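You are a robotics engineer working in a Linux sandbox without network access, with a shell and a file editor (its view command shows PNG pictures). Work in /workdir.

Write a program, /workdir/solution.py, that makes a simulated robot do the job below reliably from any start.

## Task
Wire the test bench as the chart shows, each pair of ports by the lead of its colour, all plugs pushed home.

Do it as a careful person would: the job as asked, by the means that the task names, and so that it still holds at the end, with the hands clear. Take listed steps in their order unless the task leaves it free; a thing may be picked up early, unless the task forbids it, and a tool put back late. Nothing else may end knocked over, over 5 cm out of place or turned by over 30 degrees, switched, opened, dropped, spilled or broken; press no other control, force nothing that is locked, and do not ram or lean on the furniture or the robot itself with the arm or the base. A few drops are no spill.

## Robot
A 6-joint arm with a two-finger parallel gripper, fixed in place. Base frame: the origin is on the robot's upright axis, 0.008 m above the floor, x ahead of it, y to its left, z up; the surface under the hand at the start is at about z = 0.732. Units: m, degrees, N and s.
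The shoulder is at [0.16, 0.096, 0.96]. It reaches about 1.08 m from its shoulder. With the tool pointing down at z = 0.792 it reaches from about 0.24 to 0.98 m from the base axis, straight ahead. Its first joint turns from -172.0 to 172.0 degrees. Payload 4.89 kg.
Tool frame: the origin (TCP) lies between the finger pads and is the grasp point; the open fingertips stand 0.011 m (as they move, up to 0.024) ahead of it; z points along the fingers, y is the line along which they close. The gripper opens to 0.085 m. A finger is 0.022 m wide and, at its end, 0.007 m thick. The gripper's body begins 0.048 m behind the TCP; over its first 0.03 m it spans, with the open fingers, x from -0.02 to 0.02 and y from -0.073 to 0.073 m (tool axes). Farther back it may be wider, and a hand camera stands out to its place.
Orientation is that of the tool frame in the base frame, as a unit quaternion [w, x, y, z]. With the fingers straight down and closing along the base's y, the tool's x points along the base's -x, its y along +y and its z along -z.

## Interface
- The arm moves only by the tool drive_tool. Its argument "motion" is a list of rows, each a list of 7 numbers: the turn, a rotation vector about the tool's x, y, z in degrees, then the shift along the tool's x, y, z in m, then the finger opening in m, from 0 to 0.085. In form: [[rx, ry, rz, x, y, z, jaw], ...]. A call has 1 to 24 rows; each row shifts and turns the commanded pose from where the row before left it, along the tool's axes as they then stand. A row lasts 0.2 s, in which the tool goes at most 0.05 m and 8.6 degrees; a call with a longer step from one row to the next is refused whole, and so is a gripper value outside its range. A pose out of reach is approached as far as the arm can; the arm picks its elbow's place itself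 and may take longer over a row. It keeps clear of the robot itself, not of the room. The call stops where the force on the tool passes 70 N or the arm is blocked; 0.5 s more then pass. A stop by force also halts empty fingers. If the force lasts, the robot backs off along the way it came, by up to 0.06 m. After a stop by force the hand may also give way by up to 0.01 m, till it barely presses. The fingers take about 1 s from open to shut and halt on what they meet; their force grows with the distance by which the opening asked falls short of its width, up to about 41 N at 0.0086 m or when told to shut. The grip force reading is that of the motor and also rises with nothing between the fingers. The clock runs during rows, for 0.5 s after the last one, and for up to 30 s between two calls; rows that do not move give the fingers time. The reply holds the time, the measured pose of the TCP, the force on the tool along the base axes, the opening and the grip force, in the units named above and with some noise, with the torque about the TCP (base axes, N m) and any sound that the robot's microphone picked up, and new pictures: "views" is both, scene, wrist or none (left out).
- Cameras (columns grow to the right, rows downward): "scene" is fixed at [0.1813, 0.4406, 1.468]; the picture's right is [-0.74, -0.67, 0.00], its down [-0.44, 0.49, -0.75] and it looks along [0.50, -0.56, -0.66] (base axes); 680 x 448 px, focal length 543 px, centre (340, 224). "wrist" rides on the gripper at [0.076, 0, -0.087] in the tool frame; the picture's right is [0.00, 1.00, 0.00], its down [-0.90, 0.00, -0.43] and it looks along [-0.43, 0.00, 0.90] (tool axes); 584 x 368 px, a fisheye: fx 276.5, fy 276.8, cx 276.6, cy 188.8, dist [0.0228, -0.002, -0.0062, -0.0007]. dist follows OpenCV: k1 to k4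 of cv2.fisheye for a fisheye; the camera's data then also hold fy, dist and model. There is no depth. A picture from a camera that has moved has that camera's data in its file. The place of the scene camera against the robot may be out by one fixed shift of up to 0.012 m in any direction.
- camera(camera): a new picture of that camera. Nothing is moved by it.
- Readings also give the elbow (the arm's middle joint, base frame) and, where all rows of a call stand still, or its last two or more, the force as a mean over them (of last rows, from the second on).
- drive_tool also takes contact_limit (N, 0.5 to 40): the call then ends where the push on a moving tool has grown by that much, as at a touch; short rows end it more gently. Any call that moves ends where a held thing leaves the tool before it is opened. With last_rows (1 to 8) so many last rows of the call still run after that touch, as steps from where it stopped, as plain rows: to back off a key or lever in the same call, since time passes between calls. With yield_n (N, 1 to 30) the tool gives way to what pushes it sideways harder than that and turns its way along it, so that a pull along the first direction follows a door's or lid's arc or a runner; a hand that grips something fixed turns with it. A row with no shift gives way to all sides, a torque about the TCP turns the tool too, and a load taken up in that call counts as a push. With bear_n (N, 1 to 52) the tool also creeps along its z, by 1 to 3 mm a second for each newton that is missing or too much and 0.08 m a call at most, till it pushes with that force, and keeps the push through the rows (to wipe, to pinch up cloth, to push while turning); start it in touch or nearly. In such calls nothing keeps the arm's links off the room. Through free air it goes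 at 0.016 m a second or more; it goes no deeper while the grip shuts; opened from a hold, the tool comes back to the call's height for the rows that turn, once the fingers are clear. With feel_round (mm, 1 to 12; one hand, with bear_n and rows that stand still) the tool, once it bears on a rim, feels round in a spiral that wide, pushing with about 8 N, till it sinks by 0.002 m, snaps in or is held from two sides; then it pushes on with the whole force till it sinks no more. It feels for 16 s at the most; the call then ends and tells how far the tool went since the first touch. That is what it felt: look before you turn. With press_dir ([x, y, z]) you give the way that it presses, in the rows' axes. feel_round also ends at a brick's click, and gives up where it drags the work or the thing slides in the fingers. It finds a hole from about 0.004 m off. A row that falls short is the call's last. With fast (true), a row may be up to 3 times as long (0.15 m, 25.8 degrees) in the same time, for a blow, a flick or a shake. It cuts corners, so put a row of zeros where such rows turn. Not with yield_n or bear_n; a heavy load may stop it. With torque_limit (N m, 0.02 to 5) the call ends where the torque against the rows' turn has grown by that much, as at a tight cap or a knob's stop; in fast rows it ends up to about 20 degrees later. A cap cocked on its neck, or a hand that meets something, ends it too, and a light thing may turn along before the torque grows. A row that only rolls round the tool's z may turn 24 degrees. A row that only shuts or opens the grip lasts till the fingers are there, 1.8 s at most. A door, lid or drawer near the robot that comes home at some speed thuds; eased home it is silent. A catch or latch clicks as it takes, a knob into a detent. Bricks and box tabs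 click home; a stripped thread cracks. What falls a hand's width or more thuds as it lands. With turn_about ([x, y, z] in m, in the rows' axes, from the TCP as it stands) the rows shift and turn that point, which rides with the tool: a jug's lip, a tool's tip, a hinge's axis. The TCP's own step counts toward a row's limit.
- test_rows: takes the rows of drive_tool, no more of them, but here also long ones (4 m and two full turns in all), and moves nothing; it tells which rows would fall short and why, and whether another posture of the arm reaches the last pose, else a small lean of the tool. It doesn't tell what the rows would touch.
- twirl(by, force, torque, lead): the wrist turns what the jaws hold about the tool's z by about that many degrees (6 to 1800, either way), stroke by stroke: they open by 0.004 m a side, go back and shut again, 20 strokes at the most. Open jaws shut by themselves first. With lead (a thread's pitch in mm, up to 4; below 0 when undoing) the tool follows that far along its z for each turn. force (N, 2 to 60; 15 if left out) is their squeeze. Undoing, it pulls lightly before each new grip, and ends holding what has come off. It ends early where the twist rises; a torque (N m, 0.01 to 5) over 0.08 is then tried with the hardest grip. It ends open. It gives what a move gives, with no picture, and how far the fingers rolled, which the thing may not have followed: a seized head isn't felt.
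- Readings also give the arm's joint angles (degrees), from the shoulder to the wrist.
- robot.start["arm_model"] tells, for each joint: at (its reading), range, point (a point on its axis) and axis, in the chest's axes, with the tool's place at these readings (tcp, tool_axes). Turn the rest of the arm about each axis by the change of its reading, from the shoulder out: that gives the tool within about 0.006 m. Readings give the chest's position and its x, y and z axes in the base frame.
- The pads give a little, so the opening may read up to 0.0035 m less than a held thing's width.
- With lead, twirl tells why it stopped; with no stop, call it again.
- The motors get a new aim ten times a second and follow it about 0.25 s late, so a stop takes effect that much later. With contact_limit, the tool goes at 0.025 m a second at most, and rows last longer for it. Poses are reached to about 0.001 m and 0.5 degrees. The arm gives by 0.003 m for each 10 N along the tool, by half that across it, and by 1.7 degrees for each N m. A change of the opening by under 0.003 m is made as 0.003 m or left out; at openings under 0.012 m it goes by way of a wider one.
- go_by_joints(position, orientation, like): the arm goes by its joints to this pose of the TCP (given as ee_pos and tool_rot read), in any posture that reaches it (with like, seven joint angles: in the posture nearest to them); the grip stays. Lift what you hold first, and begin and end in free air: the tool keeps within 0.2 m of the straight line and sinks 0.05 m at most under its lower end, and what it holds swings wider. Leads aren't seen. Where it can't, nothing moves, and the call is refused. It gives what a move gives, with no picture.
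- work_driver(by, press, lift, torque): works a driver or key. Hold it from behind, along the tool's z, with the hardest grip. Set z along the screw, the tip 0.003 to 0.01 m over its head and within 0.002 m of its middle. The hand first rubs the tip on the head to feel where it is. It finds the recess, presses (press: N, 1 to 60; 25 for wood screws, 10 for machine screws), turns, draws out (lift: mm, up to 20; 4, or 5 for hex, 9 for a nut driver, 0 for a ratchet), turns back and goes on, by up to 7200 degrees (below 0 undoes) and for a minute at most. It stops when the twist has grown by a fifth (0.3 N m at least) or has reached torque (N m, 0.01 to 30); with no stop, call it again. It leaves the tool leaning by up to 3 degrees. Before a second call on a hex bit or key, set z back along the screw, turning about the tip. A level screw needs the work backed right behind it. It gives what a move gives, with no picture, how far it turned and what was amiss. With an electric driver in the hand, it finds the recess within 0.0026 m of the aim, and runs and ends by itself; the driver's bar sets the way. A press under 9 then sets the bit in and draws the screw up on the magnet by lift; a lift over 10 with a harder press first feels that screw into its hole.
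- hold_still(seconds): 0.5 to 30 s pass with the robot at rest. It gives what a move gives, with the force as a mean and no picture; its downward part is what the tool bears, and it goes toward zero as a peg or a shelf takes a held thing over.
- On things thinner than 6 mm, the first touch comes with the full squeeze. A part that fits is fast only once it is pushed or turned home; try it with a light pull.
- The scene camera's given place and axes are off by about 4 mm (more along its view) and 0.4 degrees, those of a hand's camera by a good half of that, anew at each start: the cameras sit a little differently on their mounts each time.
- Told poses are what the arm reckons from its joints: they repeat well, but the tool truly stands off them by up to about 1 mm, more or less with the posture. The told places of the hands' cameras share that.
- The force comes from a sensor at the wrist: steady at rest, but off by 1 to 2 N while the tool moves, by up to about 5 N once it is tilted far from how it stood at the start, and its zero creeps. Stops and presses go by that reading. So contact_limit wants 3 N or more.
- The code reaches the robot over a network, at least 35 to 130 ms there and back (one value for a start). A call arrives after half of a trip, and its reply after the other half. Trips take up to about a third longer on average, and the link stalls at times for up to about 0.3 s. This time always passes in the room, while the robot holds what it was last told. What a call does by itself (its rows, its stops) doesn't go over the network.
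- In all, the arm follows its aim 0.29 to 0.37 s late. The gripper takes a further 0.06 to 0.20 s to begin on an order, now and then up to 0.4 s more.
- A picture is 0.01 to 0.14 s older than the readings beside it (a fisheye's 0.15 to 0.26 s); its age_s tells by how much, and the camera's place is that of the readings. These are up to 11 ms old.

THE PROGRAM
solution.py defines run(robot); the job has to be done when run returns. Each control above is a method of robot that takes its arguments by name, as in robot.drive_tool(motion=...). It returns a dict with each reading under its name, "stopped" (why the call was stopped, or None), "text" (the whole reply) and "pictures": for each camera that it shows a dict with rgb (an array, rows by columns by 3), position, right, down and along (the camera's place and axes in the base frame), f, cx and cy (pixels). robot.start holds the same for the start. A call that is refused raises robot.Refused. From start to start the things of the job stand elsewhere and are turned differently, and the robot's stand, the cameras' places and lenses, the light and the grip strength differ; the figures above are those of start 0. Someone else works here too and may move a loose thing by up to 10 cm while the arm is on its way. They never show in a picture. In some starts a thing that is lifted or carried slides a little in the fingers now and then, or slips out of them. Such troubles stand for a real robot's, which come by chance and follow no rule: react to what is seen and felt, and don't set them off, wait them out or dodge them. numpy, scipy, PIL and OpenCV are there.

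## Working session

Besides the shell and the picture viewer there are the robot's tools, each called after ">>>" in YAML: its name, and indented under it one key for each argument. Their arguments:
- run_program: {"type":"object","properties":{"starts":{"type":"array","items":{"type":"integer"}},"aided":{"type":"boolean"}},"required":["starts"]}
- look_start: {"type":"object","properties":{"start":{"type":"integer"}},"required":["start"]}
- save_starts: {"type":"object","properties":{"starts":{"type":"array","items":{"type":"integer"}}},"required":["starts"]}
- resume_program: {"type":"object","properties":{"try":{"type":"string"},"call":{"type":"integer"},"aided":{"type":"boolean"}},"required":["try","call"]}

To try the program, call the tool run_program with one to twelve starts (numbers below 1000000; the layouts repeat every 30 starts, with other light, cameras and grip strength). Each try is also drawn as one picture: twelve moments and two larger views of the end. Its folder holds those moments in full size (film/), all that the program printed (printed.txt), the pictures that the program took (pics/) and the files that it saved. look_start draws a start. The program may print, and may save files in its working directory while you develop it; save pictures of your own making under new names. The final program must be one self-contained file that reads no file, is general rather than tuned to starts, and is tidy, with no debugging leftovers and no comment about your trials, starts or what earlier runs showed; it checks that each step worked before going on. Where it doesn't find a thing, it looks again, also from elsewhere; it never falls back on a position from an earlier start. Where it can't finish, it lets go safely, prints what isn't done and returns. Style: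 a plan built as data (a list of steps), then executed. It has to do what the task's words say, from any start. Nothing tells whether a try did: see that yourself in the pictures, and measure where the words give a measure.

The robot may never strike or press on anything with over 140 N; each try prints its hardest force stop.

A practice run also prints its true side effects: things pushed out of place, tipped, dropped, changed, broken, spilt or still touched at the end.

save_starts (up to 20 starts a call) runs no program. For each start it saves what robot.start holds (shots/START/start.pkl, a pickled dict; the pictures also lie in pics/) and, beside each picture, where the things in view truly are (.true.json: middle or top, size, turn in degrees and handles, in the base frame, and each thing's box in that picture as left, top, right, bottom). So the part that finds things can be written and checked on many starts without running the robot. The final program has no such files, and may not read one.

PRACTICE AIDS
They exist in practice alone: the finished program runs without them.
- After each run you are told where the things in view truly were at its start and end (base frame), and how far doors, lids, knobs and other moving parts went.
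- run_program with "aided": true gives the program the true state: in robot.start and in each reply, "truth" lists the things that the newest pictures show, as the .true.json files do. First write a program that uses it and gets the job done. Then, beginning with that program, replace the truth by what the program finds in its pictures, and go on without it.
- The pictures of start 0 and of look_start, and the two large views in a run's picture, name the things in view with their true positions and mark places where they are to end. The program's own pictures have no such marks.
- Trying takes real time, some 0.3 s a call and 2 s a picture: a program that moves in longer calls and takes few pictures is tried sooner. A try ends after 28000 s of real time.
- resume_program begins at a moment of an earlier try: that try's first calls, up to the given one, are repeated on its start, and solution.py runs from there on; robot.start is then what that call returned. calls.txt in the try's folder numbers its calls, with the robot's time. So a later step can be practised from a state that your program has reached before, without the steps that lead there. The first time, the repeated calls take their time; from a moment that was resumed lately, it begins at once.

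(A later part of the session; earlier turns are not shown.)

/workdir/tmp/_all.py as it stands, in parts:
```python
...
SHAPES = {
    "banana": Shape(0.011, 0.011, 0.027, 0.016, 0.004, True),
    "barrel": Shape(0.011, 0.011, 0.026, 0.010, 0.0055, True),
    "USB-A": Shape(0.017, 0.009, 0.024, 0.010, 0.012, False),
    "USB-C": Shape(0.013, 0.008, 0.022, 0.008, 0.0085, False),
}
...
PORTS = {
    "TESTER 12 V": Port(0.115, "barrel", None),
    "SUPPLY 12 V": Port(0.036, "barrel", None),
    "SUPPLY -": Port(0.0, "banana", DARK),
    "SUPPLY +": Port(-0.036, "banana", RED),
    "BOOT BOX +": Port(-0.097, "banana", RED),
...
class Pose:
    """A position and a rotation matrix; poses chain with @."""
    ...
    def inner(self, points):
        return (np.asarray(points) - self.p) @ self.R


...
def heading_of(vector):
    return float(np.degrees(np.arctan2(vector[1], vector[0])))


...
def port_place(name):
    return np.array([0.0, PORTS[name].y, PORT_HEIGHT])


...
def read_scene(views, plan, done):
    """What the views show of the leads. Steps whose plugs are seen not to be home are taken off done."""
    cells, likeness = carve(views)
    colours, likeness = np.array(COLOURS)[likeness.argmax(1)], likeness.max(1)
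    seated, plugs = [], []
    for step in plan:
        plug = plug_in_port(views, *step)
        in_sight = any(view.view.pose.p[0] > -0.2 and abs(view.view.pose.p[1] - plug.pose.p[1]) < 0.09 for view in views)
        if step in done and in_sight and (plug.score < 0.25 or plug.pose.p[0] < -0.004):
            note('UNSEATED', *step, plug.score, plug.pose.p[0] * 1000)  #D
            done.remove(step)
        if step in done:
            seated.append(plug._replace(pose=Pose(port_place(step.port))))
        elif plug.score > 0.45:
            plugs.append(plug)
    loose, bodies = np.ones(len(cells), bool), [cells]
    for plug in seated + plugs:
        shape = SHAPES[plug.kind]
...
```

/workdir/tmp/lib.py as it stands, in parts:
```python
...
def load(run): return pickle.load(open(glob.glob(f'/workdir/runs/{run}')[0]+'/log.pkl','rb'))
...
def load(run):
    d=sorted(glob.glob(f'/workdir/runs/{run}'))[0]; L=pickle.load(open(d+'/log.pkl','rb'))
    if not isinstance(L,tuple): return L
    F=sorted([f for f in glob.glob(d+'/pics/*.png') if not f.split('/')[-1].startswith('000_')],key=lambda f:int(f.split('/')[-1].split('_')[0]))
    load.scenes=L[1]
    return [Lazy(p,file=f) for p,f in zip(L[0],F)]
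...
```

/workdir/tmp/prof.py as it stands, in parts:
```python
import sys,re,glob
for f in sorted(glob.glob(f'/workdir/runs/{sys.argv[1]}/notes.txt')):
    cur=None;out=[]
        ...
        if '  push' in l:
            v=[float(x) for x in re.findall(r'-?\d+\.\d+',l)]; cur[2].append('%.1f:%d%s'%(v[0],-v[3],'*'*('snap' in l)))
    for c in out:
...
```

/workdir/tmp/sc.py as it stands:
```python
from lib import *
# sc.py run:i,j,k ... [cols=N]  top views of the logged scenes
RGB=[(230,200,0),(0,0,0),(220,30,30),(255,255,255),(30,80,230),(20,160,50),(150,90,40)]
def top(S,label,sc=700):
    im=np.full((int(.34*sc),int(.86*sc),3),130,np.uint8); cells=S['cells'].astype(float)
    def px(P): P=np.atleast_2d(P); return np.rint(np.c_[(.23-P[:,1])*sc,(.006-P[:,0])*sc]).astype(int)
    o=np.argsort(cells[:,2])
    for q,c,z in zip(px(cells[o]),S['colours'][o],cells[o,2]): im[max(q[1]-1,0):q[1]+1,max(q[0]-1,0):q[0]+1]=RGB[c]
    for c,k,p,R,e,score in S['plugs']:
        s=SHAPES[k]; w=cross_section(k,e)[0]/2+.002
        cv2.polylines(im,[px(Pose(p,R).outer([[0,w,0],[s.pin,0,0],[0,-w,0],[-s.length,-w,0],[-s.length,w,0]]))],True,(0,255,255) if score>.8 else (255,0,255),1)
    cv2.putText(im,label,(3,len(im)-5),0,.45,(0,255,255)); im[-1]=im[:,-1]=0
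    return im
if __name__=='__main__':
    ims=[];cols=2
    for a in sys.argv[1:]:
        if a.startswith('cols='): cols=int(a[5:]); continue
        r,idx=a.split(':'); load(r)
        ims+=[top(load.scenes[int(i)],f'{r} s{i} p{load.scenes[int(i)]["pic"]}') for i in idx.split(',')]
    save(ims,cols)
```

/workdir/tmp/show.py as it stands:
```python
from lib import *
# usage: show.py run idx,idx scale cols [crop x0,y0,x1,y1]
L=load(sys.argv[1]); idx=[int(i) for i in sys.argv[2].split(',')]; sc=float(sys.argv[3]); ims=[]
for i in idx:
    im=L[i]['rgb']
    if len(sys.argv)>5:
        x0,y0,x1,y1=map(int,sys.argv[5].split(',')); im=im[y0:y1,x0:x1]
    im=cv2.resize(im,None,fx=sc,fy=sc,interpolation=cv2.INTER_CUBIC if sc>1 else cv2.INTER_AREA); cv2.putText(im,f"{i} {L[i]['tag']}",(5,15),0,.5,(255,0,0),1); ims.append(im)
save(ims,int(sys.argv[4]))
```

>>> run_program:
  starts: [0,4,5,8,13,14,15,24]
  aided: true

```text
start 0: the program ran to its end; ended at 1146 s after 608 calls; force stops 0; side effects: none; picture: runs/009_start0/film.png
truly, at the start (base frame, m): red test lead middle [0.587, 0.217, 0.734]; red plug middle [0.714, 0.256, 0.737], turned -83.0 degrees; red plug middle [0.713, 0.204, 0.737], turned -85.0 degrees; yellow test lead middle [0.551, 0.143, 0.734]; yellow plug middle [0.67, 0.138, 0.737], turned -107.0 degrees; yellow plug middle [0.672, 0.091, 0.737], turned -107.0 degrees; black test lead middle [0.556, -0.071, 0.737]; black plug middle [0.652, 0.017, 0.737], turned -59.0 degrees; black plug middle [0.68, -0.035, 0.737], turned -68.0 degrees; green test lead middle [0.58, -0.1, 0.735]; green plug middle [0.706, -0.11, 0.736], turned -110.0 degrees; green plug middle [0.691, -0.162, 0.736], turned -104.0 degrees;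 white test lead middle [0.614, -0.191, 0.734]; white plug middle [0.739, -0.21, 0.736], turned -111.0 degrees; white plug middle [0.72, -0.258, 0.736], turned -111.0 degrees; blue test lead middle [0.568, -0.393, 0.734]
truly, at the end (base frame, m): red test lead middle [0.648, 0.07, 0.751]; red plug middle [0.769, 0.034, 0.766], turned -88.0 degrees; red plug middle [0.768, 0.095, 0.766], turned -89.0 degrees; yellow test lead middle [0.681, 0.147, 0.754]; yellow plug middle [0.763, 0.167, 0.766], turned -89.0 degrees; yellow plug middle [0.761, 0.246, 0.766], turned -88.0 degrees; black test lead middle [0.695, 0.006, 0.76]; black plug middle [0.77, -0.002, 0.766], turned -87.0 degrees; black plug middle [0.767, 0.131, 0.766], turned -88.0 degrees; green test lead middle [0.725, -0.216, 0.767]; green plug middle [0.772, -0.162, 0.766], turned -89.0 degrees; green plug middle [0.777, -0.39, 0.766], turned -91.0 degrees; white test lead middle [0.652, -0.192, 0.747]; white plug middle [0.771, -0.13, 0.766], turned -89.0 degrees; white plug middle [0.774, -0.243, 0.765], turned -89.0 degrees; blue test lead middle [0.701, -0.191, 0.758]

start 4: the program ran to its end; ended at 1458 s after 767 calls; force stops 0; side effects: none; picture: runs/009_start4/film.png
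truly, at the start (base frame, m): red test lead middle [0.559, 0.041, 0.744]; red plug middle [0.644, 0.135, 0.744], turned -53.0 degrees; red plug middle [0.689, 0.081, 0.745], turned -68.0 degrees; yellow test lead middle [0.591, 0.023, 0.742]; yellow plug middle [0.723, 0.031, 0.744], turned -98.0 degrees; yellow plug middle [0.705, -0.022, 0.744], turned -97.0 degrees; black test lead middle [0.504, -0.073, 0.741]; black plug middle [0.624, -0.024, 0.744], turned -80.0 degrees; black plug middle [0.634, -0.075, 0.744], turned -80.0 degrees; green test lead middle [0.538, -0.296, 0.742]; green plug middle [0.646, -0.23, 0.743], turned -71.0 degrees; green plug middle [0.663, -0.28, 0.743], turned -70.0 degrees; white test lead middle [0.445, -0.29, 0.745]; white plug middle [0.569, -0.344, 0.744], turned -118.0 degrees; white plug middle [0.525, -0.371, 0.744], turned -119.0 degrees; blue test lead middle [0.554, -0.39, 0.743]
truly, at the end (base frame, m): red test lead middle [0.629, -0.067, 0.759]; red plug middle [0.759, -0.051, 0.773], turned -100.0 degrees; red plug middle [0.748, -0.111, 0.773], turned -100.0 degrees; yellow test lead middle [0.68, 0.026, 0.763]; yellow plug middle [0.782, 0.098, 0.773], turned -100.0 degrees; yellow plug middle [0.768, 0.02, 0.773], turned -100.0 degrees; black test lead middle [0.632, -0.061, 0.755]; black plug middle [0.765, -0.016, 0.773], turned -100.0 degrees; black plug middle [0.741, -0.146, 0.773], turned -100.0 degrees; green test lead middle [0.611, -0.322, 0.759]; green plug middle [0.71, -0.303, 0.773], turned -101.0 degrees; green plug middle [0.691, -0.407, 0.745], turned -84.0 degrees; white test lead middle [0.598, -0.283, 0.755]; white plug middle [0.716, -0.271, 0.773], turned -103.0 degrees; white plug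 middle [0.695, -0.382, 0.773], turned -103.0 degrees; blue test lead middle [0.621, -0.318, 0.767]
Not done: the green lead isn't in PHONE C.

start 5: the program ran to its end; ended at 1001 s after 560 calls; force stops 0; side effects: none; picture: runs/009_start5/film.png
truly, at the start (base frame, m): red test lead middle [0.697, 0.023, 0.75]; red plug middle [0.819, -0.021, 0.753], turned -121.0 degrees; red plug middle [0.792, -0.065, 0.753], turned -121.0 degrees; yellow test lead middle [0.668, -0.071, 0.75]; yellow plug middle [0.782, -0.128, 0.753], turned -129.0 degrees; yellow plug middle [0.749, -0.168, 0.753], turned -129.0 degrees; black test lead middle [0.568, -0.248, 0.75]; black plug middle [0.692, -0.286, 0.753], turned -119.0 degrees; black plug middle [0.667, -0.331, 0.753], turned -119.0 degrees; green test lead middle [0.55, -0.452, 0.75]; green plug middle [0.658, -0.414, 0.752], turned -65.0 degrees; green plug middle [0.68, -0.462, 0.751], turned -65.0 degrees; white test lead middle [0.428, -0.531, 0.751]; white plug middle [0.544, -0.479, 0.752], turned -79.0 degrees; white plug middle [0.556, -0.539, 0.752], turned -81.0 degrees; blue test lead middle [0.573, -0.553, 0.75]
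truly, at the end (base frame, m): red test lead middle [0.671, -0.229, 0.766]; red plug middle [0.776, -0.302, 0.781], turned -103.0 degrees; red plug middle [0.79, -0.243, 0.781], turned -103.0 degrees; yellow test lead middle [0.693, -0.109, 0.764]; yellow plug middle [0.822, -0.095, 0.781], turned -103.0 degrees; yellow plug middle [0.803, -0.172, 0.781], turned -103.0 degrees; black test lead middle [0.662, -0.248, 0.764]; black plug middle [0.798, -0.208, 0.781], turned -103.0 degrees; black plug middle [0.767, -0.337, 0.781], turned -103.0 degrees; green test lead middle [0.61, -0.555, 0.768]; green plug middle [0.728, -0.493, 0.781], turned -102.0 degrees; green plug middle [0.675, -0.715, 0.781], turned -104.0 degrees; white test lead middle [0.606, -0.488, 0.762]; white plug middle [0.735, -0.462, 0.781], turned -103.0 degrees; white plug middle [0.709, -0.571, 0.781], turned -104.0 degrees; blue test lead middle [0.619, -0.507, 0.766]

start 8: the program ran to its end; ended at 1701 s after 794 calls; force stops 0; side effects: none; picture: runs/009_start8/film.png
truly, at the start (base frame, m): red test lead middle [0.54, 0.25, 0.74]; red plug middle [0.619, 0.334, 0.741], turned -65.0 degrees; red plug middle [0.674, 0.299, 0.741], turned -64.0 degrees; yellow test lead middle [0.556, 0.211, 0.739]; yellow plug middle [0.689, 0.199, 0.741], turned -102.0 degrees; yellow plug middle [0.665, 0.18, 0.741], turned -87.0 degrees; black test lead middle [0.581, 0.022, 0.739]; black plug middle [0.666, 0.12, 0.741], turned -53.0 degrees; black plug middle [0.698, 0.078, 0.741], turned -50.0 degrees; green test lead middle [0.499, -0.023, 0.742]; green plug middle [0.602, 0.055, 0.74], turned -65.0 degrees; green plug middle [0.626, -0.013, 0.74], turned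 -70.0 degrees; white test lead middle [0.534, -0.062, 0.738]; white plug middle [0.66, -0.074, 0.74], turned -110.0 degrees; white plug middle [0.642, -0.123, 0.739], turned -102.0 degrees; blue test lead middle [0.586, -0.222, 0.738]
truly, at the end (base frame, m): red test lead middle [0.644, 0.234, 0.759]; red plug middle [0.742, 0.168, 0.769], turned -79.0 degrees; red plug middle [0.73, 0.228, 0.769], turned -79.0 degrees; yellow test lead middle [0.585, 0.318, 0.745]; yellow plug middle [0.701, 0.312, 0.741], turned -100.0 degrees; yellow plug middle [0.713, 0.299, 0.769], turned -82.0 degrees; black test lead middle [0.655, 0.125, 0.76]; black plug middle [0.723, 0.263, 0.769], turned -78.0 degrees; black plug middle [0.749, 0.133, 0.769], turned -78.0 degrees; green test lead middle [0.681, -0.099, 0.748]; green plug middle [0.701, 0.01, 0.74], turned -17.0 degrees; white test lead middle [0.67, -0.035, 0.75]; blue test lead middle [0.681, -0.074, 0.755]; blue plug middle [0.808, -0.177, 0.769], turned -79.0 degrees
Not done: the yellow lead isn't in TESTER 12 V.
Not done: the green lead isn't in PHONE C.

start 13: the program ran to its end; ended at 1296 s after 674 calls; force stops 0; side effects: none; picture: runs/009_start13/film.png
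truly, at the start (base frame, m): red test lead middle [0.62, 0.394, 0.744]; red plug middle [0.727, 0.468, 0.747], turned -67.0 degrees; red plug middle [0.747, 0.42, 0.747], turned -67.0 degrees; yellow test lead middle [0.63, 0.312, 0.744]; yellow plug middle [0.747, 0.353, 0.747], turned -78.0 degrees; yellow plug middle [0.751, 0.336, 0.747], turned -70.0 degrees; black test lead middle [0.667, 0.298, 0.748]; black plug middle [0.784, 0.274, 0.748], turned 85.0 degrees; black plug middle [0.781, 0.236, 0.747], turned 59.0 degrees; green test lead middle [0.692, 0.096, 0.744]; green plug middle [0.815, 0.126, 0.746], turned -89.0 degrees; green plug middle [0.816, 0.074, 0.745], turned -89.0 degrees; white test lead middle [0.669, -0.049, 0.744]; white plug middle [0.788, -0.005, 0.746], turned -82.0 degrees; white plug middle [0.795, -0.056, 0.745], turned -82.0 degrees; blue test lead middle [0.755, -0.126, 0.744]
truly, at the end (base frame, m): red test lead middle [0.697, 0.299, 0.76]; red plug middle [0.81, 0.348, 0.775], turned -79.0 degrees; red plug middle [0.822, 0.289, 0.775], turned -79.0 degrees; yellow test lead middle [0.693, 0.474, 0.76]; yellow plug middle [0.793, 0.418, 0.775], turned -77.0 degrees; yellow plug middle [0.778, 0.496, 0.775], turned -78.0 degrees; black test lead middle [0.712, 0.308, 0.76]; black plug middle [0.803, 0.384, 0.775], turned 101.0 degrees; black plug middle [0.829, 0.253, 0.775], turned 101.0 degrees; green test lead middle [0.774, -0.024, 0.761]; green plug middle [0.857, 0.096, 0.775], turned -79.0 degrees; green plug middle [0.901, -0.129, 0.775], turned -79.0 degrees; white test lead middle [0.745, 0.043, 0.757]; white plug middle [0.851, 0.127, 0.775], turned -79.0 degrees; white plug middle [0.873, 0.016, 0.775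], turned -79.0 degrees; blue test lead middle [0.766, 0.031, 0.764]

start 14: the program ran to its end; ended at 1231 s after 655 calls; force stops 0; side effects: none; picture: runs/009_start14/film.png
truly, at the start (base frame, m): red test lead middle [0.184, 0.573, 0.739]; red plug middle [0.28, 0.66, 0.742], turned -59.0 degrees; red plug middle [0.307, 0.616, 0.742], turned -59.0 degrees; yellow test lead middle [0.446, 0.39, 0.741]; yellow plug middle [0.429, 0.518, 0.743], turned -2.0 degrees; yellow plug middle [0.482, 0.51, 0.742], turned -5.0 degrees; black test lead middle [0.427, 0.434, 0.74]; black plug middle [0.54, 0.497, 0.742], turned -71.0 degrees; black plug middle [0.558, 0.444, 0.743], turned -72.0 degrees; green test lead middle [0.58, 0.261, 0.739]; green plug middle [0.548, 0.381, 0.741], turned 2.0 degrees; green plug middle [0.6, 0.387, 0.741], turned 1.0 degrees; white test lead middle [0.626, 0.186, 0.74]; white plug middle [0.635, 0.314, 0.741], turned -13.0 degrees; white plug middle [0.681, 0.295, 0.741], turned -17.0 degrees; blue test lead middle [0.7, 0.282, 0.739]
truly, at the end (base frame, m): red test lead middle [0.427, 0.488, 0.754]; red plug middle [0.523, 0.565, 0.77], turned -32.0 degrees; red plug middle [0.472, 0.599, 0.771], turned -32.0 degrees; yellow test lead middle [0.38, 0.497, 0.747]; yellow plug middle [0.409, 0.635, 0.771], turned -32.0 degrees; yellow plug middle [0.52, 0.527, 0.743], turned -62.0 degrees; black test lead middle [0.435, 0.492, 0.753]; black plug middle [0.553, 0.546, 0.771], turned -33.0 degrees; black plug middle [0.442, 0.618, 0.771], turned -32.0 degrees; green test lead middle [0.741, 0.337, 0.762]; green plug middle [0.687, 0.458, 0.771], turned -31.0 degrees; green plug middle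 [0.88, 0.335, 0.771], turned -34.0 degrees; white test lead middle [0.655, 0.351, 0.756]; white plug middle [0.66, 0.475, 0.771], turned -33.0 degrees; white plug middle [0.756, 0.412, 0.771], turned -23.0 degrees; blue test lead middle [0.667, 0.352, 0.754]
Not done: the yellow lead isn't in TESTER 12 V.

start 15: the program ran to its end; ended at 1406 s after 750 calls; force stops 0; side effects: none; picture: runs/009_start15/film.png
truly, at the start (base frame, m): red test lead middle [0.605, 0.034, 0.75]; red plug middle [0.734, 0.028, 0.753], turned -104.0 degrees; red plug middle [0.722, -0.023, 0.753], turned -104.0 degrees; yellow test lead middle [0.585, -0.141, 0.752]; yellow plug middle [0.706, -0.092, 0.753], turned -77.0 degrees; yellow plug middle [0.704, -0.128, 0.753], turned -69.0 degrees; black test lead middle [0.569, -0.165, 0.752]; black plug middle [0.699, -0.197, 0.753], turned -114.0 degrees; black plug middle [0.668, -0.244, 0.753], turned -114.0 degrees; green test lead middle [0.579, -0.405, 0.753]; green plug middle [0.647, -0.313, 0.752], turned -91.0 degrees; green plug middle [0.646, -0.365, 0.752], turned -91.0 degrees; white test lead middle [0.467, -0.337, 0.75]; white plug middle [0.59, -0.31, 0.752], turned -90.0 degrees; white plug middle [0.59, -0.362, 0.752], turned -90.0 degrees; blue test lead middle [0.576, -0.607, 0.75]
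truly, at the end (base frame, m): red test lead middle [0.667, -0.078, 0.767]; red plug middle [0.765, -0.159, 0.782], turned -98.0 degrees; red plug middle [0.773, -0.099, 0.782], turned -97.0 degrees; yellow test lead middle [0.678, 0.019, 0.764]; yellow plug middle [0.79, 0.051, 0.782], turned -98.0 degrees; yellow plug middle [0.78, -0.027, 0.782], turned -98.0 degrees; black test lead middle [0.659, -0.116, 0.767]; black plug middle [0.761, -0.195, 0.782], turned -98.0 degrees; black plug middle [0.778, -0.063, 0.782], turned -97.0 degrees; green test lead middle [0.655, -0.462, 0.772]; green plug middle [0.737, -0.353, 0.782], turned -97.0 degrees; green plug middle [0.706, -0.58, 0.782], turned -99.0 degrees; white test lead middle [0.617, -0.388, 0.764]; white plug middle [0.741, -0.321, 0.782], turned -97.0 degrees; white plug middle [0.726, -0.433, 0.782], turned -97.0 degrees; blue test lead middle [0.625, -0.372, 0.766]
Not done: the blue lead isn't in PHONE B.

start 24: the program ran to its end; ended at 1351 s after 718 calls; force stops 0; side effects: none; picture: runs/009_start24/film.png
truly, at the start (base frame, m): red test lead middle [0.625, 0.083, 0.733]; red plug middle [0.755, 0.081, 0.736], turned -102.0 degrees; red plug middle [0.744, 0.03, 0.736], turned -102.0 degrees; yellow test lead middle [0.583, -0.003, 0.733]; yellow plug middle [0.709, -0.015, 0.736], turned -107.0 degrees; yellow plug middle [0.694, -0.064, 0.736], turned -107.0 degrees; black test lead middle [0.574, -0.126, 0.733]; black plug middle [0.703, -0.109, 0.736], turned -94.0 degrees; black plug middle [0.699, -0.161, 0.736], turned -94.0 degrees; green test lead middle [0.599, -0.243, 0.733]; green plug middle [0.725, -0.236, 0.735], turned -99.0 degrees;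 green plug middle [0.716, -0.287, 0.734], turned -99.0 degrees; white test lead middle [0.581, -0.476, 0.733]; white plug middle [0.682, -0.399, 0.735], turned -68.0 degrees; white plug middle [0.703, -0.448, 0.734], turned -66.0 degrees; blue test lead middle [0.503, -0.508, 0.735]
truly, at the end (base frame, m): red test lead middle [0.67, -0.093, 0.749]; red plug middle [0.776, -0.064, 0.765], turned -95.0 degrees; red plug middle [0.776, -0.126, 0.764], turned -94.0 degrees; yellow test lead middle [0.681, 0.012, 0.752]; yellow plug middle [0.783, 0.007, 0.764], turned -95.0 degrees; yellow plug middle [0.789, 0.085, 0.764], turned -92.0 degrees; black test lead middle [0.62, -0.095, 0.741]; black plug middle [0.672, 0.04, 0.736], turned -32.0 degrees; black plug middle [0.773, -0.161, 0.764], turned -95.0 degrees; green test lead middle [0.644, -0.398, 0.749]; green plug middle [0.757, -0.321, 0.764], turned -93.0 degrees; green plug middle [0.738, -0.546, 0.764], turned -110.0 degrees; white test lead middle [0.637, -0.35, 0.746]; white plug middle [0.761, -0.289, 0.764], turned -94.0 degrees; white plug middle [0.751, -0.402, 0.764], turned -95.0 degrees; blue test lead middle [0.652, -0.352, 0.751]
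Not done: the black lead isn't in SUPPLY -.
```

```bash
cd /workdir && cat > tmp/summ.py <<'EOF'
import sys,re,glob
# summ.py 'NNN_*' [all]: one line per attempt that wasn't a clean first-poke success
for f in sorted(glob.glob(f'/workdir/runs/{sys.argv[1]}/notes.txt'),key=lambda f:int(f.split('start')[1].split('/')[0])):
    out=[];sc='';end=''
    for l in open(f):
        w=l.split()
        if len(w)<3: continue
        k=w[2]; v=[float(x) for x in re.findall(r'-?\d+\.\d+',l)]
        if k=='scene': sc='s'+w[3]+' '+w[1]
        elif k=='STEP': cur=dict(t=[sc,w[3][:3]+'/'+w[4][0]+w[-7][-1]],ok=0,n=0,bad=0,F=0); out.append(cur); cur['t']+=['HID']*(w[-6]=='0.00')
        elif k=='seen': cur['t'].append('E'*('EDGE' in l)+'%.2f(%d,%d,%d) h%s p%d'%(v[0],v[1],v[2],v[3],w[w.index('hd')+1],v[4])+(' e(%.0f,%.0f,%.0f,%.0f)'%(v[5],v[7],v[8],abs(v[4])+v[9]) if len(v)>6 else ''))
        elif k=='grip': cur['t'].append('g%.1f/t%d/b%d'%(v[0],v[1],-v[2]))
        elif k=='FREE': cur['t'].append('FREE%.1f/w%d/x%d'%(v[0],v[1],v[2]))
        elif k=='free': cur['t'].append('to(%d,%d)'%(v[3],v[4])+' STOP'*('stop' in l))
        elif k=='down' and 'False' in l: cur['t'].append('DOWN%.0f'%v[2])
        elif k=='width': cur['t'].append('w%.1f'%v[0])
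        elif k=='poke': cur['t'].append('%+.0f:%.1f'%(v[0],v[1])); cur['n']+=1; cur['ok']|='snap' in l
        elif k=='push':
            if not cur['ok']: cur['F']=max(cur['F'],-v[3])
            cur['ok']|='snap' in l; cur['x']=v[0]
        elif k=='CARRY': cur['t'].append('CARRY '+('left' if 'left' in l else 'stop' if 'stop' in l else '')+' w%.1f (%d,%d,%d)'%(v[-7],v[-3],v[-2],v[-1]))
        elif k in('GONE','HEARD','STOPPED','UNSEATED','CRASH') and out: cur['t'].append(' '.join(w[2:9])); cur['bad']=1
        elif k.isupper() and k!='END' and out: cur['t'].append(' '.join(w[2:7])); cur['bad']=1
        elif k=='END': end=' '.join(w[3:])
    print('==',f.split('/')[-2],len(out),'rounds',sum(c['ok'] for c in out),'ok',end,'maxF',[int(c['F']) for c in out if c['ok'] and c['F']>19])
    for c in out:
        if len(sys.argv)>2 or not c['ok'] or c['n']>1 or c['bad']: print(' ',' '.join(c['t']),('x%.1f F%d'%(c['x'],c['F']) if 'x' in c else ''),'OK'*c['ok'])
EOF
python3 tmp/summ.py '009_*'
```

```text
== 009_start0 14 rounds 12 ok real 1365 s sim 1145.70 maxF [19]
  s6 p118 blu/PB 0.93(-87,-549,4) h-1 p-1 g0.1/t10/b3 w12.8 +2:-0.6 +2:2.9 x1.0 F19 OK
  s10 p180 red/B+ 0.96(-48,131,4) h30 p0 e(-0,-1,0,0) FREE0.6/w4/x-50 w3.2 to(-152,86)  
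  s12 p208 gre/PC 0.84(-92,-321,3) h-58 p0 e(1,-1,0,0) FREE0.9/w4/x-77 w3.2 to(-200,-214)  
== 009_start4 21 rounds 13 ok real 1805 s sim 1458.30 maxF [21, 20]
  s4 p86 blu/H1 0.95(-4,-421,4) h-24 p0 g0.8/t10/b11 w16.8 CARRY stop w16.8 (-28,-410,47)  
  s9 p165 blu/H1 0.96(-4,-421,5) h-26 p-1 g0.7/t10/b11 w17.3 CARRY stop w16.8 (-28,-409,47)  
  s11 p194 blu/H1 0.96(-4,-421,5) h-28 p-1 g0.7/t10/b11 w17.3 CARRY stop w16.8 (-28,-408,47)  
  s12 p208 red/S+ 0.92(-140,146,5) h80 p2 e(0,-1,-0,-1) FREE0.0/w11/x-13 w10.8 to(-106,76)  
  s14 p238 gre/PC 0.83(-33,-263,2) h40 p1 e(1,-2,-2,2) FREE1.1/w4/x-102 w3.2 to(-161,-351) STOP  
  s16 p259 blu/H1 0.91(-4,-452,3) h40 p0 FREE0.8/w4/x-47 w3.2 to(-117,-546) HEARD pop UNSEATED green PHONE C 0.01 0.00  
  s18 p279 gre/PC 0.68(1,-348,4) h41 p2 e(1,-2,-4,2) FREE1.0/w4/x-77 w2.3 to(-162,-449) STOP HEARD pop UNSEATED blue PHONE B 0.01 -7.50  
  s19 p288 blu/PB 0.94(-139,-486,4) h-143 p19 FREE0.0/w13/x-11 w12.9 to(-107,-501)  
== 009_start5 13 rounds 12 ok real 1159 s sim 1001.20 maxF [19, 19, 21]
  s11 p169 blu/H1 0.84(-10,-354,5) h2 p0 FREE2.5/w4/x-63 w3.2 to(-125,-340)  
== 009_start8 21 rounds 10 ok real 1914 s sim 1701.40 maxF [20]
  s8 p199 gre/PC 0.91(-102,-197,4) h84 p13 e(1,0,1,-2) FREE0.9/w4/x-80 w2.9 to(-124,-357)  
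  s10 p243 gre/PC 0.90(-73,-237,4) h62 p5 e(-0,0,0,-1) FREE0.3/w13/x-26 GONE  
  s11 p264 yel/SV HID FREE1.2/w4/x-110 w2.9 to(-268,17)  
  s12 p283 yel/TV 0.85(-136,-99,5) h-47 p0 e(1,-1,-3,1) g0.1/t10/b3 w16.3  
  s13 p293 gre/PC g0.1/t10/b3 w0.0  
  s14 p313 yel/SV 0.86(-137,-100,5) h-47 p0 e(-0,-0,-2,0) g0.2/t26/b3 w18.7  
  s15 p335 yel/TV 0.86(-139,-105,5) h-52 p0 e(-0,-0,-2,1) g0.1/t10/b3 w16.3  
  s17 p370 yel/TV 0.81(-30,34,42) h-31 p-16 e(1,-1,2,38) g1.1/t42/b3 GONE  
  s18 p391 gre/PC 0.91(-74,-237,4) h62 p5 e(-0,0,1,-1) FREE0.3/w13/x-26 GONE  
  s19 p412 gre/PC 0.92(-74,-237,4) h62 p4 e(0,0,1,-1) FREE0.3/w13/x-26 GONE  
  s20 p433 yel/TV HID FREE1.0/w4/x-85 w2.9 to(-234,48) STOP  
== 009_start13 18 rounds 12 ok real 1508 s sim 1295.60 maxF [20, 20]
  s6 p116 gre/PC 0.90(-26,-316,4) h1 p-1 e(1,-0,-1,1) FREE0.6/w4/x-46 w3.2 to(-123,-324)  
  s9 p155 yel/SV 0.96(-57,-35,5) h10 p0 e(0,-0,1,1) FREE0.6/w4/x-49 w3.2 to(-168,-53)  
  s11 p175 red/S+ 0.98(-11,126,5) h41 p0 e(0,-0,-1,0) FREE0.8/w4/x-65 w2.9 to(-134,65)  
  s12 p184 yel/TV 0.94(-82,-116,5) h-10 p0 e(1,-0,0,0) FREE2.4/w4/x-111 w2.3 to(-340,-77)  
  s14 p206 bla/S- 0.74(-23,-101,4) h28 p0 e(-0,-1,-2,1) FREE1.2/w4/x-106 w2.9 to(-207,-193)  
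  s16 p230 red/S+ 0.90(-60,113,6) h37 p8 e(-0,0,-0,-1) FREE1.2/w4/x-116 w2.3 to(-294,21)  
== 009_start14 21 rounds 11 ok real 1482 s sim 1230.80 maxF [20, 19]
  s7 p124 whi/H3 0.87(-149,-324,7) h16 p0 e(-2,2,-0,1) g0.7/t26/b3 DOWN3  
  s10 p160 yel/TV 0.89(-33,-119,5) h-30 p5 e(0,-1,0,0) FREE11.2/w11/x-30 DOWN25  
  s12 p185 yel/TV 0.88(-32,-119,5) h-30 p3 e(-1,-2,0,-1) FREE11.4/w11/x-30 DOWN24  
  s13 p196 whi/H3 0.59(-135,-286,6) h71 p0 e(-1,1,2,0) FREE1.4/w4/x-127 w3.2 to(-336,-463)  
  s15 p221 yel/TV 0.86(-32,-119,5) h-29 p3 e(-0,-2,0,-0) FREE12.1/w4/x-50 w2.7 to(-167,-118) STOP  
  s16 p229 yel/TV 0.89(-32,-119,5) h-28 p4 e(-0,-1,-0,-1) FREE13.2/w11/x-30 DOWN24  
  s17 p238 yel/TV 0.89(-32,-119,5) h-29 p3 e(-0,-2,0,-1) FREE13.9/w11/x-30 DOWN25  
  s18 p247 yel/TV 0.88(-32,-119,5) h-29 p3 e(-0,-1,0,0) FREE14.4/w11/x-30 DOWN25  
  s19 p256 yel/TV 0.88(-32,-119,5) h-29 p3 e(-0,-2,0,0) FREE12.6/w11/x-30 DOWN24  
  s20 p265 yel/TV 0.88(-32,-119,5) h-29 p2 e(-0,-2,0,-0) FREE14.6/w11/x-30 DOWN24  
== 009_start15 21 rounds 12 ok real 1560 s sim 1406.40 maxF [22, 21]
  s1 p38 blu/PB 0.95(-2,-544,4) h20 p-1 g0.3/t10/b7 w12.8 CARRY stop w12.8 (-23,-551,48)  
  s7 p132 blu/PB 0.95(-2,-543,4) h20 p-1 g0.5/t10/b7 w12.8 CARRY stop w12.8 (-22,-551,48)  
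  s8 p143 blu/PB 0.95(-2,-543,4) h20 p0 g0.4/t10/b7 w12.8 CARRY stop w12.8 (-22,-550,48)  
  s9 p154 whi/PA 0.69(-147,-320,5) h8 p-3 e(-2,2,1,3) FREE0.4/w13/x-26 w13.2 to(-217,-324)  
  s15 p224 gre/PC 0.79(-20,-278,5) h1 p-3 e(1,1,1,4) FREE1.0/w4/x-73 w2.0 to(-168,-323) STOP UNSEATED blue PHONE B 0.14 -7.50  
  s17 p268 blu/PB HID FREE0.6/w4/x-45 w2.4 to(-155,-464) STOP HEARD pop  
  s18 p274 blu/PB 0.96(-5,-454,4) h-13 p10 g0.1/t0/b7 w13.2 CARRY stop w12.8 (-23,-450,52)  
  s19 p282 blu/PB 0.96(-4,-454,5) h-14 p10 g0.1/t0/b7 w12.8 CARRY stop w12.8 (-22,-450,51)  
  s20 p290 blu/PB 0.96(-4,-455,4) h-15 p11 g0.6/t6/b7 w13.2 CARRY stop w12.8 (-23,-450,53)  
== 009_start24 21 rounds 12 ok real 1746 s sim 1351.40 maxF []
  s7 p134 yel/TV 0.90(-1,-58,6) h-9 p0 e(0,0,-1,1) FREE1.4/w4/x-112 w2.8 to(-214,-66) STOP HEARD pop UNSEATED black SUPPLY - 0.13 -15.00  
  s8 p147 gre/PC 0.87(-23,-262,3) h25 p3 e(1,-0,-4,4) FREE1.2/w4/x-110 w3.1 to(-274,-370)  
  s11 p188 red/B+ 0.96(-15,22,6) h20 p0 e(-1,1,1,1) FREE1.7/w4/x-112 w3.1 to(-255,-86) STOP  
  s12 p200 blu/H1 0.89(-27,-356,6) h8 p-3 FREE1.2/w4/x-95 w3.6 to(-190,-351) STOP  
  s15 p236 red/B+ 0.91(-14,23,5) h23 p2 e(-0,0,1,2) FREE1.4/w4/x-111 w2.8 to(-237,-52) STOP  
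  s16 p243 bla/S- 0.87(-14,0,4) h-8 p2 e(-0,-1,4,-4) FREE0.8/w4/x-75 w2.8 to(-176,-55)  
  s17 p251 red/B+ 0.99(-13,-8,5) h-30 p0 e(1,-0,0,1) FREE6.2/w4/x-126 w3.1 to(-321,51) STOP  
  s18 p259 bla/S- 0.90(-131,79,5) h38 p-1 e(-0,-1,1,2) FREE4.6/w4/x-144 w0.0  
  s19 p268 red/B+ 0.95(-48,49,5) h21 p0 e(-0,0,-0,0) FREE1.0/w4/x-98 w3.1 to(-224,-3) STOP  
```

```bash
cd /workdir/tmp && ls ../runs | tail -8 | tr '\n' ' '; for s in 24 14; do python3 summ.py 009_start$s all | awk 'NR>1 && NR<13{printf "%s %s; ",$1,$3}'; echo; done; python3 sc.py 009_start24:2,4,5,7,11 009_start14:2,4,6,8,10
```

```text
009_start0 009_start13 009_start14 009_start15 009_start24 009_start4 009_start5 009_start8 s0 bla/B-; s1 gre/H4; s2 yel/SV; s3 whi/PA; s4 blu/PB; s5 red/S+; s6 bla/S-; s7 yel/TV; s8 gre/PC; s9 gre/PC; s10 whi/H3; 
s0 bla/B-; s1 yel/SV; s2 red/S+; s3 gre/H4; s4 red/B+; s5 blu/PB; s6 whi/PA; s7 whi/H3; s8 bla/S-; s9 blu/H1; s10 yel/TV; 
```

View /workdir/tmp/a.png

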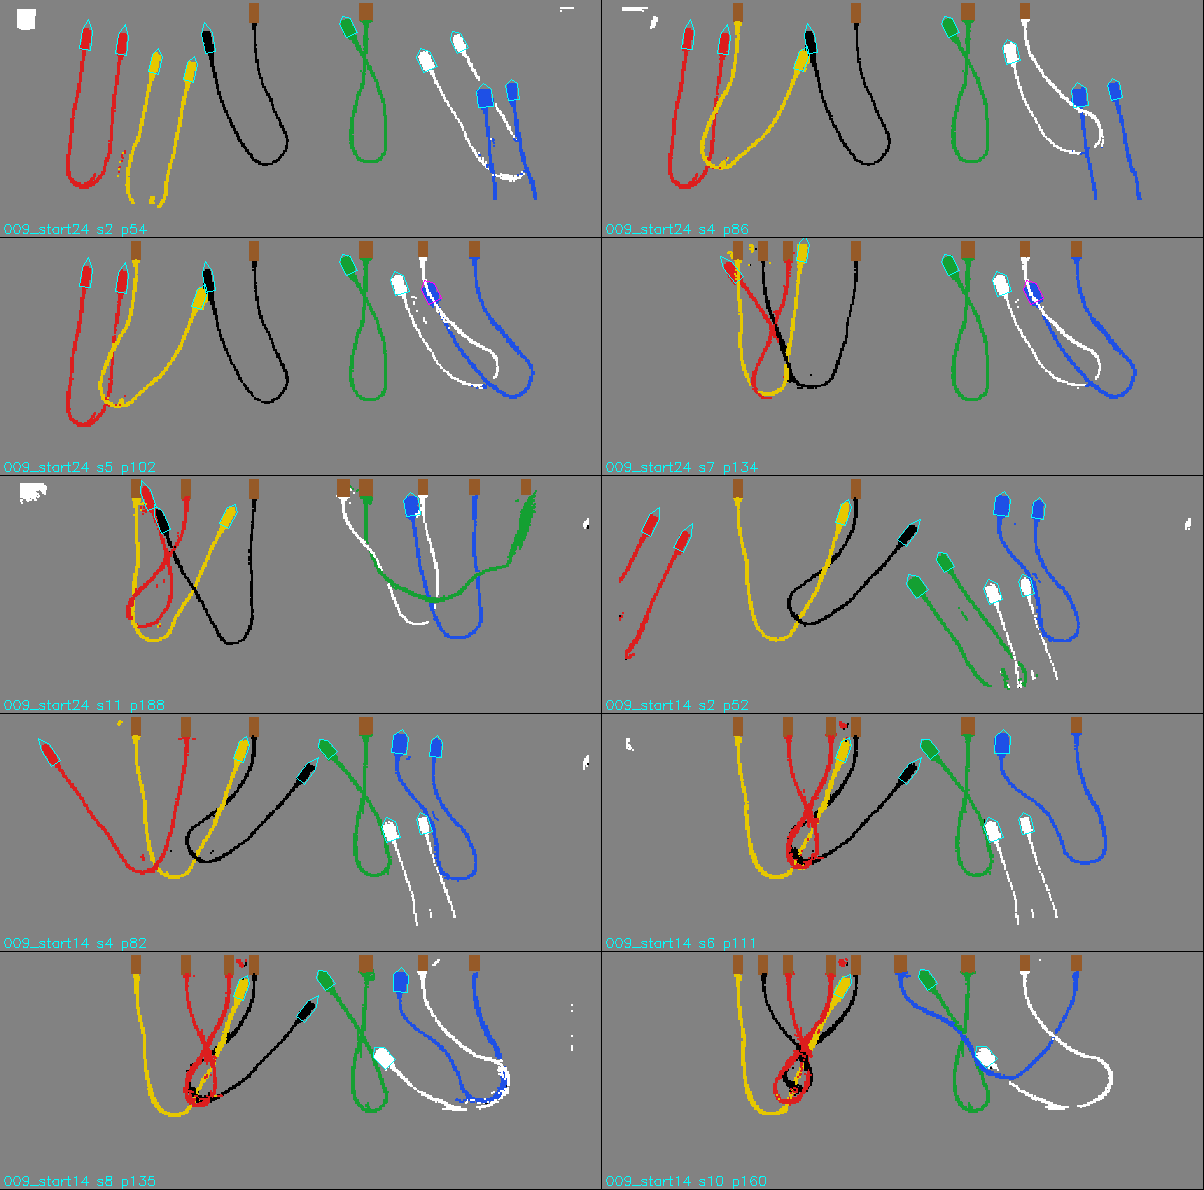

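```bash
cd /workdir/tmp && cat > t.py <<'EOF'
from lib import *
R=[]
for run in sorted(glob.glob('/workdir/runs/00[89]_*')):
    load(run.split('/')[-1]); S=load.scenes
    for a,b in zip(S,S[1:]):
        new=[s for s in b['seated'] if s not in a['seated']]
        if len(new)!=1: continue
        c,port=new[0]; A=[p for p in a['plugs'] if p[0]==c]; B=[p for p in b['plugs'] if p[0]==c]
        if len(A)!=2 or len(B)!=1: continue
        txt=open(run+'/notes.txt').read(); seg=txt[txt.index('p%d scene'%a['pic']):]; import re
        xyz=np.array([float(v) for v in re.search(r' seen .*?\[(.*?)\]',seg)[1].split()])/1000
        A.sort(key=lambda p:np.linalg.norm(p[2]-xyz)); mid=lambda p:p[2]-.012*p[3][:,0]
        sh=port_place(port)-A[0][2]; off=mid(A[1])-mid(A[0]); d=mid(B[0])-mid(A[1]); sg=np.sign(off[1])
        R.append([sh[0]*1000,sh[1]*sg*1000,heading_of(A[0][3][:,0])*sg,abs(off[1])*1000,d[0]*1000,d[1]*sg*1000,heading_of(B[0][3][:,0])*sg])
R=np.array(R); R=R[np.argsort(R[:,1])]
print('shift x, shift y (toward twin +), heading, gap | twin dx dy heading'); 
for i in range(0,len(R),3): print('   ||  '.join(' '.join('%4d'%v for v in r) for r in R[i:i+3]))
X=np.c_[R[:,0],np.maximum(R[:,1],0),np.minimum(R[:,1],0),R[:,2]]
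for k in (4,5):
    w=np.linalg.lstsq(X,R[:,k],rcond=None)[0]; print(w.round(2),np.std(X@w-R[:,k]).round(),np.std(R[:,k]).round())
EOF
python3 t.py
```

```text
shift x, shift y (toward twin +), heading, gap | twin dx dy heading
  20 -298  -20   46  -29  -52   57   ||    19 -273    2   51   -9  -46   55   ||    55 -252   38   40    2   -1   59
  92 -181   33   43    7   10   58   ||    38 -171  -17   49    1   -4   36   ||    43 -151   -7   51    6   -1   34
  48 -150  -11   50    6   -1   35   ||    75 -145  -26   46   10   -2   34   ||    47 -144   11   51    2    0   40
  42 -142   14   45   23   17   37   ||    87 -118    2   51    7   -1   41   ||    51 -110    3   51    1    0   24
  72 -108   12   50    6    2   39   ||    41  -82   14   45   18   15   25   ||    58  -76  -14   42   11    6    2
  82  -76  -37   64   14    1   17   ||    60  -67   -6   51    8    3   21   ||    90  -61    8   28   54   28   17
  52  -58  -20   70   21    5   -9   ||    32  -54   -7   51    0    0   -1   ||   118  -52   20   49    2    3   21
 181  -50    5   54    8   11   62   ||    12  -40    1   52    2    0    0   ||    94  -30   18   47   26   22   27
  72  -29   12   50   15   12   20   ||    50  -18   38   43   15   17   40   ||    60  -12   16   50   29   22   19
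  30  -10    2  210    0   -1   51   ||   153   -8  -23   45   37   49   -9   ||    72   -4    8   51   30   20   16
 133   -1   68   55    2   35   72   ||   141    0   15   47    0    0   16   ||    75    1  -45  239    3   -5   46
 157    2   27   58    0    0   23   ||    48    2   -5   34    0   -2  -36   ||    73    5    0   52   32   18   10
  73    5    0   52   32   19   11   ||    62    5  -38  221    1   -3   44   ||    51   11  -42   34   15   -5   27
  53   12  -25   47   13    1  -15   ||    54   17  -22   48    0    0  -22   ||    98   18  -15   50   52   18    2
  21   23  -18   51    3    0  -24   ||   163   23  -29   32   98   18   -9   ||   117   23  -29   52   57    8  -13
  48   26    7   68    6   17   84   ||    94   28   -6   51    0    0   -3   ||    55   30  -54  292    0   -6   55
  54   34   61   25    2   30   49   ||    54   34   25   41   10   24   24   ||    36   36    9   51   17   10   -2
 106   38   -5   51   66   33    7   ||    61   41   29   48   37   30    8   ||    45   46   28   47   11   24   13
 113   52   12   50   60   66   26   ||    78   64  -29   45    9   -5  -34   ||   142   79  -35   40   73  -22  -40
  40   81    4   51   21    4  -27   ||    51   82   -4  188    0    0    0   ||    87  101   -2   51   59   10  -36
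  62  105   29   36   40   33  -17   ||   134  130  -31   42   16  -12  -73   ||    36  141    7   51   14   12  -37
[ 0.24  0.13  0.06 -0.07] 18.0 22.0
[ 0.16 -0.01  0.1   0.35] 13.0 18.0
```

```bash
cd /workdir/tmp && python3 sc.py 009_start8:8,12,13,17 && cp a.png b.png && python3 show.py 009_start8 284,286,287,294,371,373 1.3 3 130,70,430,290 && python3 -c "
import cv2,numpy as np
a=cv2.imread('a.png');b=cv2.imread('b.png');cv2.imwrite('a.png',np.vstack([b[:,:a.shape[1]],a]))"; python3 summ.py 009_start8 all | awk 'NR>1{printf "%s %s; ",$1,$3}'
```

```text
s0 blu/PB; s1 red/S+; s2 red/B+; s3 whi/PA; s4 bla/B-; s5 gre/H4; s6 whi/H3; s7 blu/H1; s8 gre/PC; s9 bla/S-; s10 gre/PC; s11 yel/SV; s12 yel/TV; s13 gre/PC; s14 yel/SV; s15 yel/TV; s16 yel/SV; s17 yel/TV; s18 gre/PC; s19 gre/PC; s20 yel/TV; 
```

View /workdir/tmp/a.png

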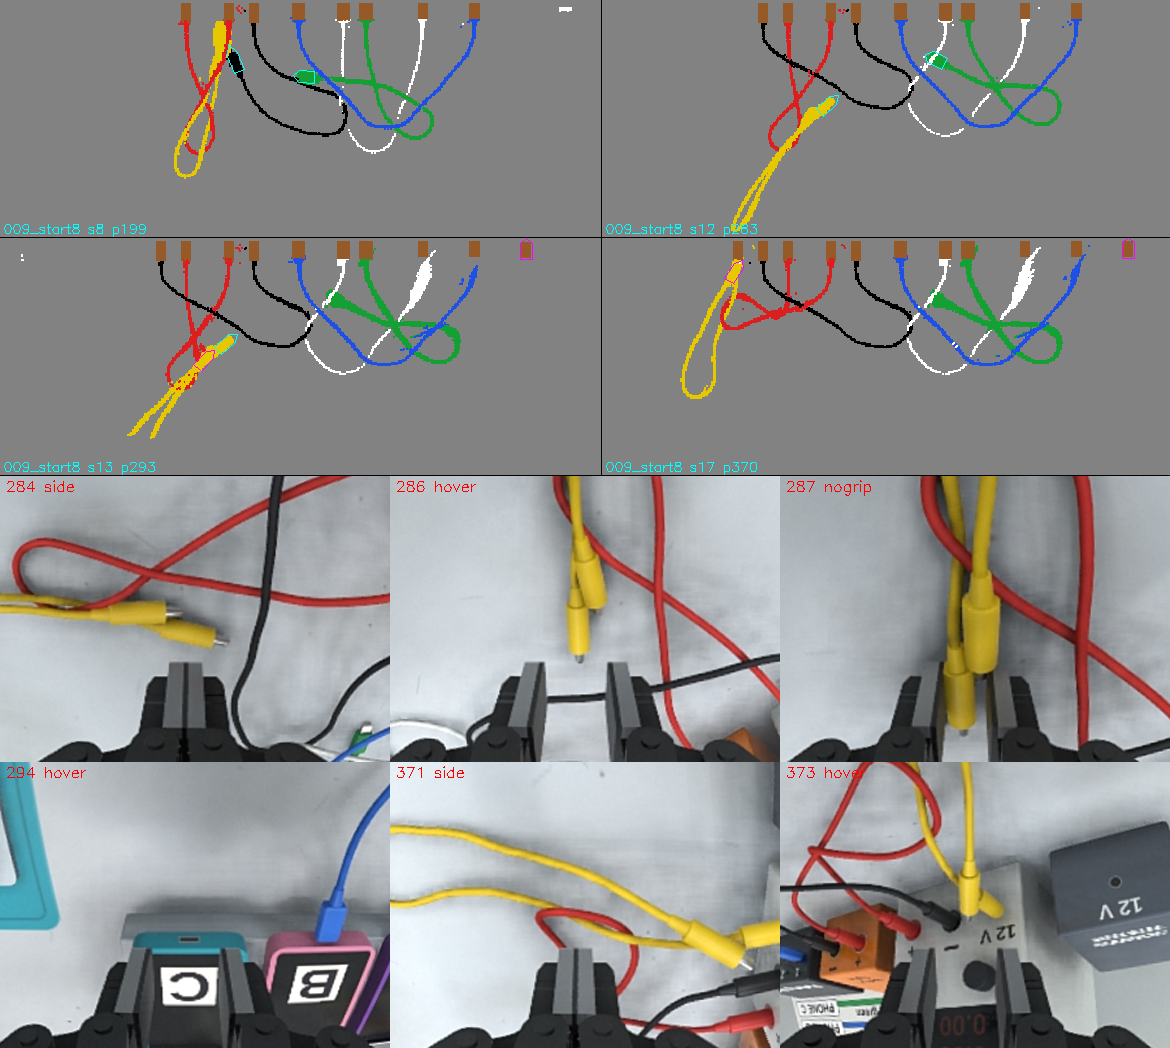

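```bash
cd /workdir/tmp && cat > seat.py <<'EOF'
from lib import *
# gap (mm) / yaw of seated plugs: first sighting -> last, from the aided truth
for run in sorted(glob.glob('/workdir/runs/'+sys.argv[1])):
  L=load(run.split('/')[-1]); fr=Pose(*L[-1]['frame']); out={}
  for p in L:
    for t in p['truth'] or []:
      if 'plug' in t['name'] and p['tag']=='survey':
        c=fr.inner(t['centre'])
        if abs(c[2]-.034)<.003 and c[0]>-.014:
            n=min(PORTS,key=lambda n:abs(PORTS[n].y-c[1])); s=SHAPES[PORTS[n].kind]
            out.setdefault(n,[]).append((-(c[0]+(s.length-s.pin)/2)*1000,(t['yaw']-heading_of(fr.R[:,0]))%180-90,t['tilt']-90))
  print(run.split('_')[-1],' '.join('%s %.1f/%d/%d'%(n[0]+n[-1],*out[n][0])+('>%.1f/%d/%d'%out[n][-1] if abs(np.subtract(out[n][0],out[n][-1])/[.6,3,3]).max()>1 else '')+';' for n in PORTS if n in out))
EOF
python3 seat.py '009_*'; python3 - <<'EOF'
import sys; sys.path.insert(0,'/workdir/tmp')
from lib import *
L=load('009_start24'); print([t for t in L[-1]['truth']][:3], set(t['name'] for p in L for t in p['truth']))
EOF
```

```text
start0 TV 0.1/0/0; SV 0.0/0/0; S- -0.6/0/0; S+ -0.8/0/0; B+ -0.3/0/0; B- -0.5/0/0; H3 0.1/0/0; H4 -0.1/0/0; PA -0.2/0/-2>-0.2/0/3; PC 0.3/-2/0;
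start13 TV 0.5/0/0; SV 0.8/0/-1; S- 0.0/0/0; S+ 0.1/0/0; B+ -0.3/0/0; B- -0.3/0/0; H3 0.9/0/0; H4 1.0/0/0; PA 0.7/0/0; PC 1.1/0/0;
start14 SV -0.8/0/0; S- -1.8/0/0; S+ -1.9/0/0; B+ -1.6/0/0>-0.7/0/1; B- -1.4/0/0; H3 -0.2/0/0; H4 -0.4/0/-1; PA 0.0/0/0>1.2/9/1; PC -0.8/0/0;
start15 TV 0.4/0/0; SV 0.0/0/0; S- -0.2/0/0; S+ -0.0/0/0; B+ -0.0/0/0; B- -0.8/0/0; H3 0.9/0/0; H4 0.6/0/0; PA 1.0/0/0; PC 1.4/0/0;
start24 TV 0.3/0/1>1.2/2/-1; SV -0.0/0/0>1.0/0/0; S- -0.4/0/0; S+ -0.3/0/0>4.8/0/-3; B- -0.0/0/0; H3 0.3/0/0; H4 0.7/0/0>1.7/1/1; PA 1.2/0/0; PC 1.4/0/0>2.7/-15/1;
start4 TV 0.0/0/0>1.0/0/0; SV 0.8/0/0; S- -0.2/0/0; S+ -0.5/0/-1; B+ -0.4/0/0; B- 0.2/0/0; H3 0.7/0/-1; H4 1.1/0/0; PA 0.5/0/0>1.5/-1/2; PC 1.0/0/0;
start5 TV -0.4/0/0; SV 0.3/0/0; S- -0.6/0/0; S+ -0.9/0/0; B+ -0.9/0/0; B- -0.4/0/-1; H3 0.8/0/2; H4 0.3/0/3; PA 0.8/0/1; PC 0.6/0/0;
start8 SV 0.4/0/0; S- -0.1/0/0; S+ -0.1/0/0; B+ -0.2/0/0; B- -0.2/0/0; H3 0.3/0/0; H4 0.5/0/-1; PA 0.4/0/0;
[{'name': 'red test lead', 'centre': [0.67, -0.093, 0.75], 'corners': [[0.617, -0.057, 0.735], [0.625, -0.103, 0.743], [0.748, -0.124, 0.765], [0.748, -0.062, 0.766]], 'top_z': 0.767}, {'name': 'red plug', 'centre': [0.776, -0.064, 0.765], 'size': [0.011, 0.011, 0.043], 'yaw': -95.0, 'tilt': 87, 'foot_top_z': [0.758, 0.772]}, {'name': 'red plug', 'centre': [0.776, -0.126, 0.764], 'size': [0.011, 0.011, 0.043], 'yaw': -94.0, 'tilt': 90, 'foot_top_z': [0.758, 0.77]}] {'black test lead', 'yellow test lead', 'white test lead', 'yellow plug', 'blue test lead', 'green test lead', 'black plug', 'white plug', 'red test lead', 'red plug', 'green plug'}
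```

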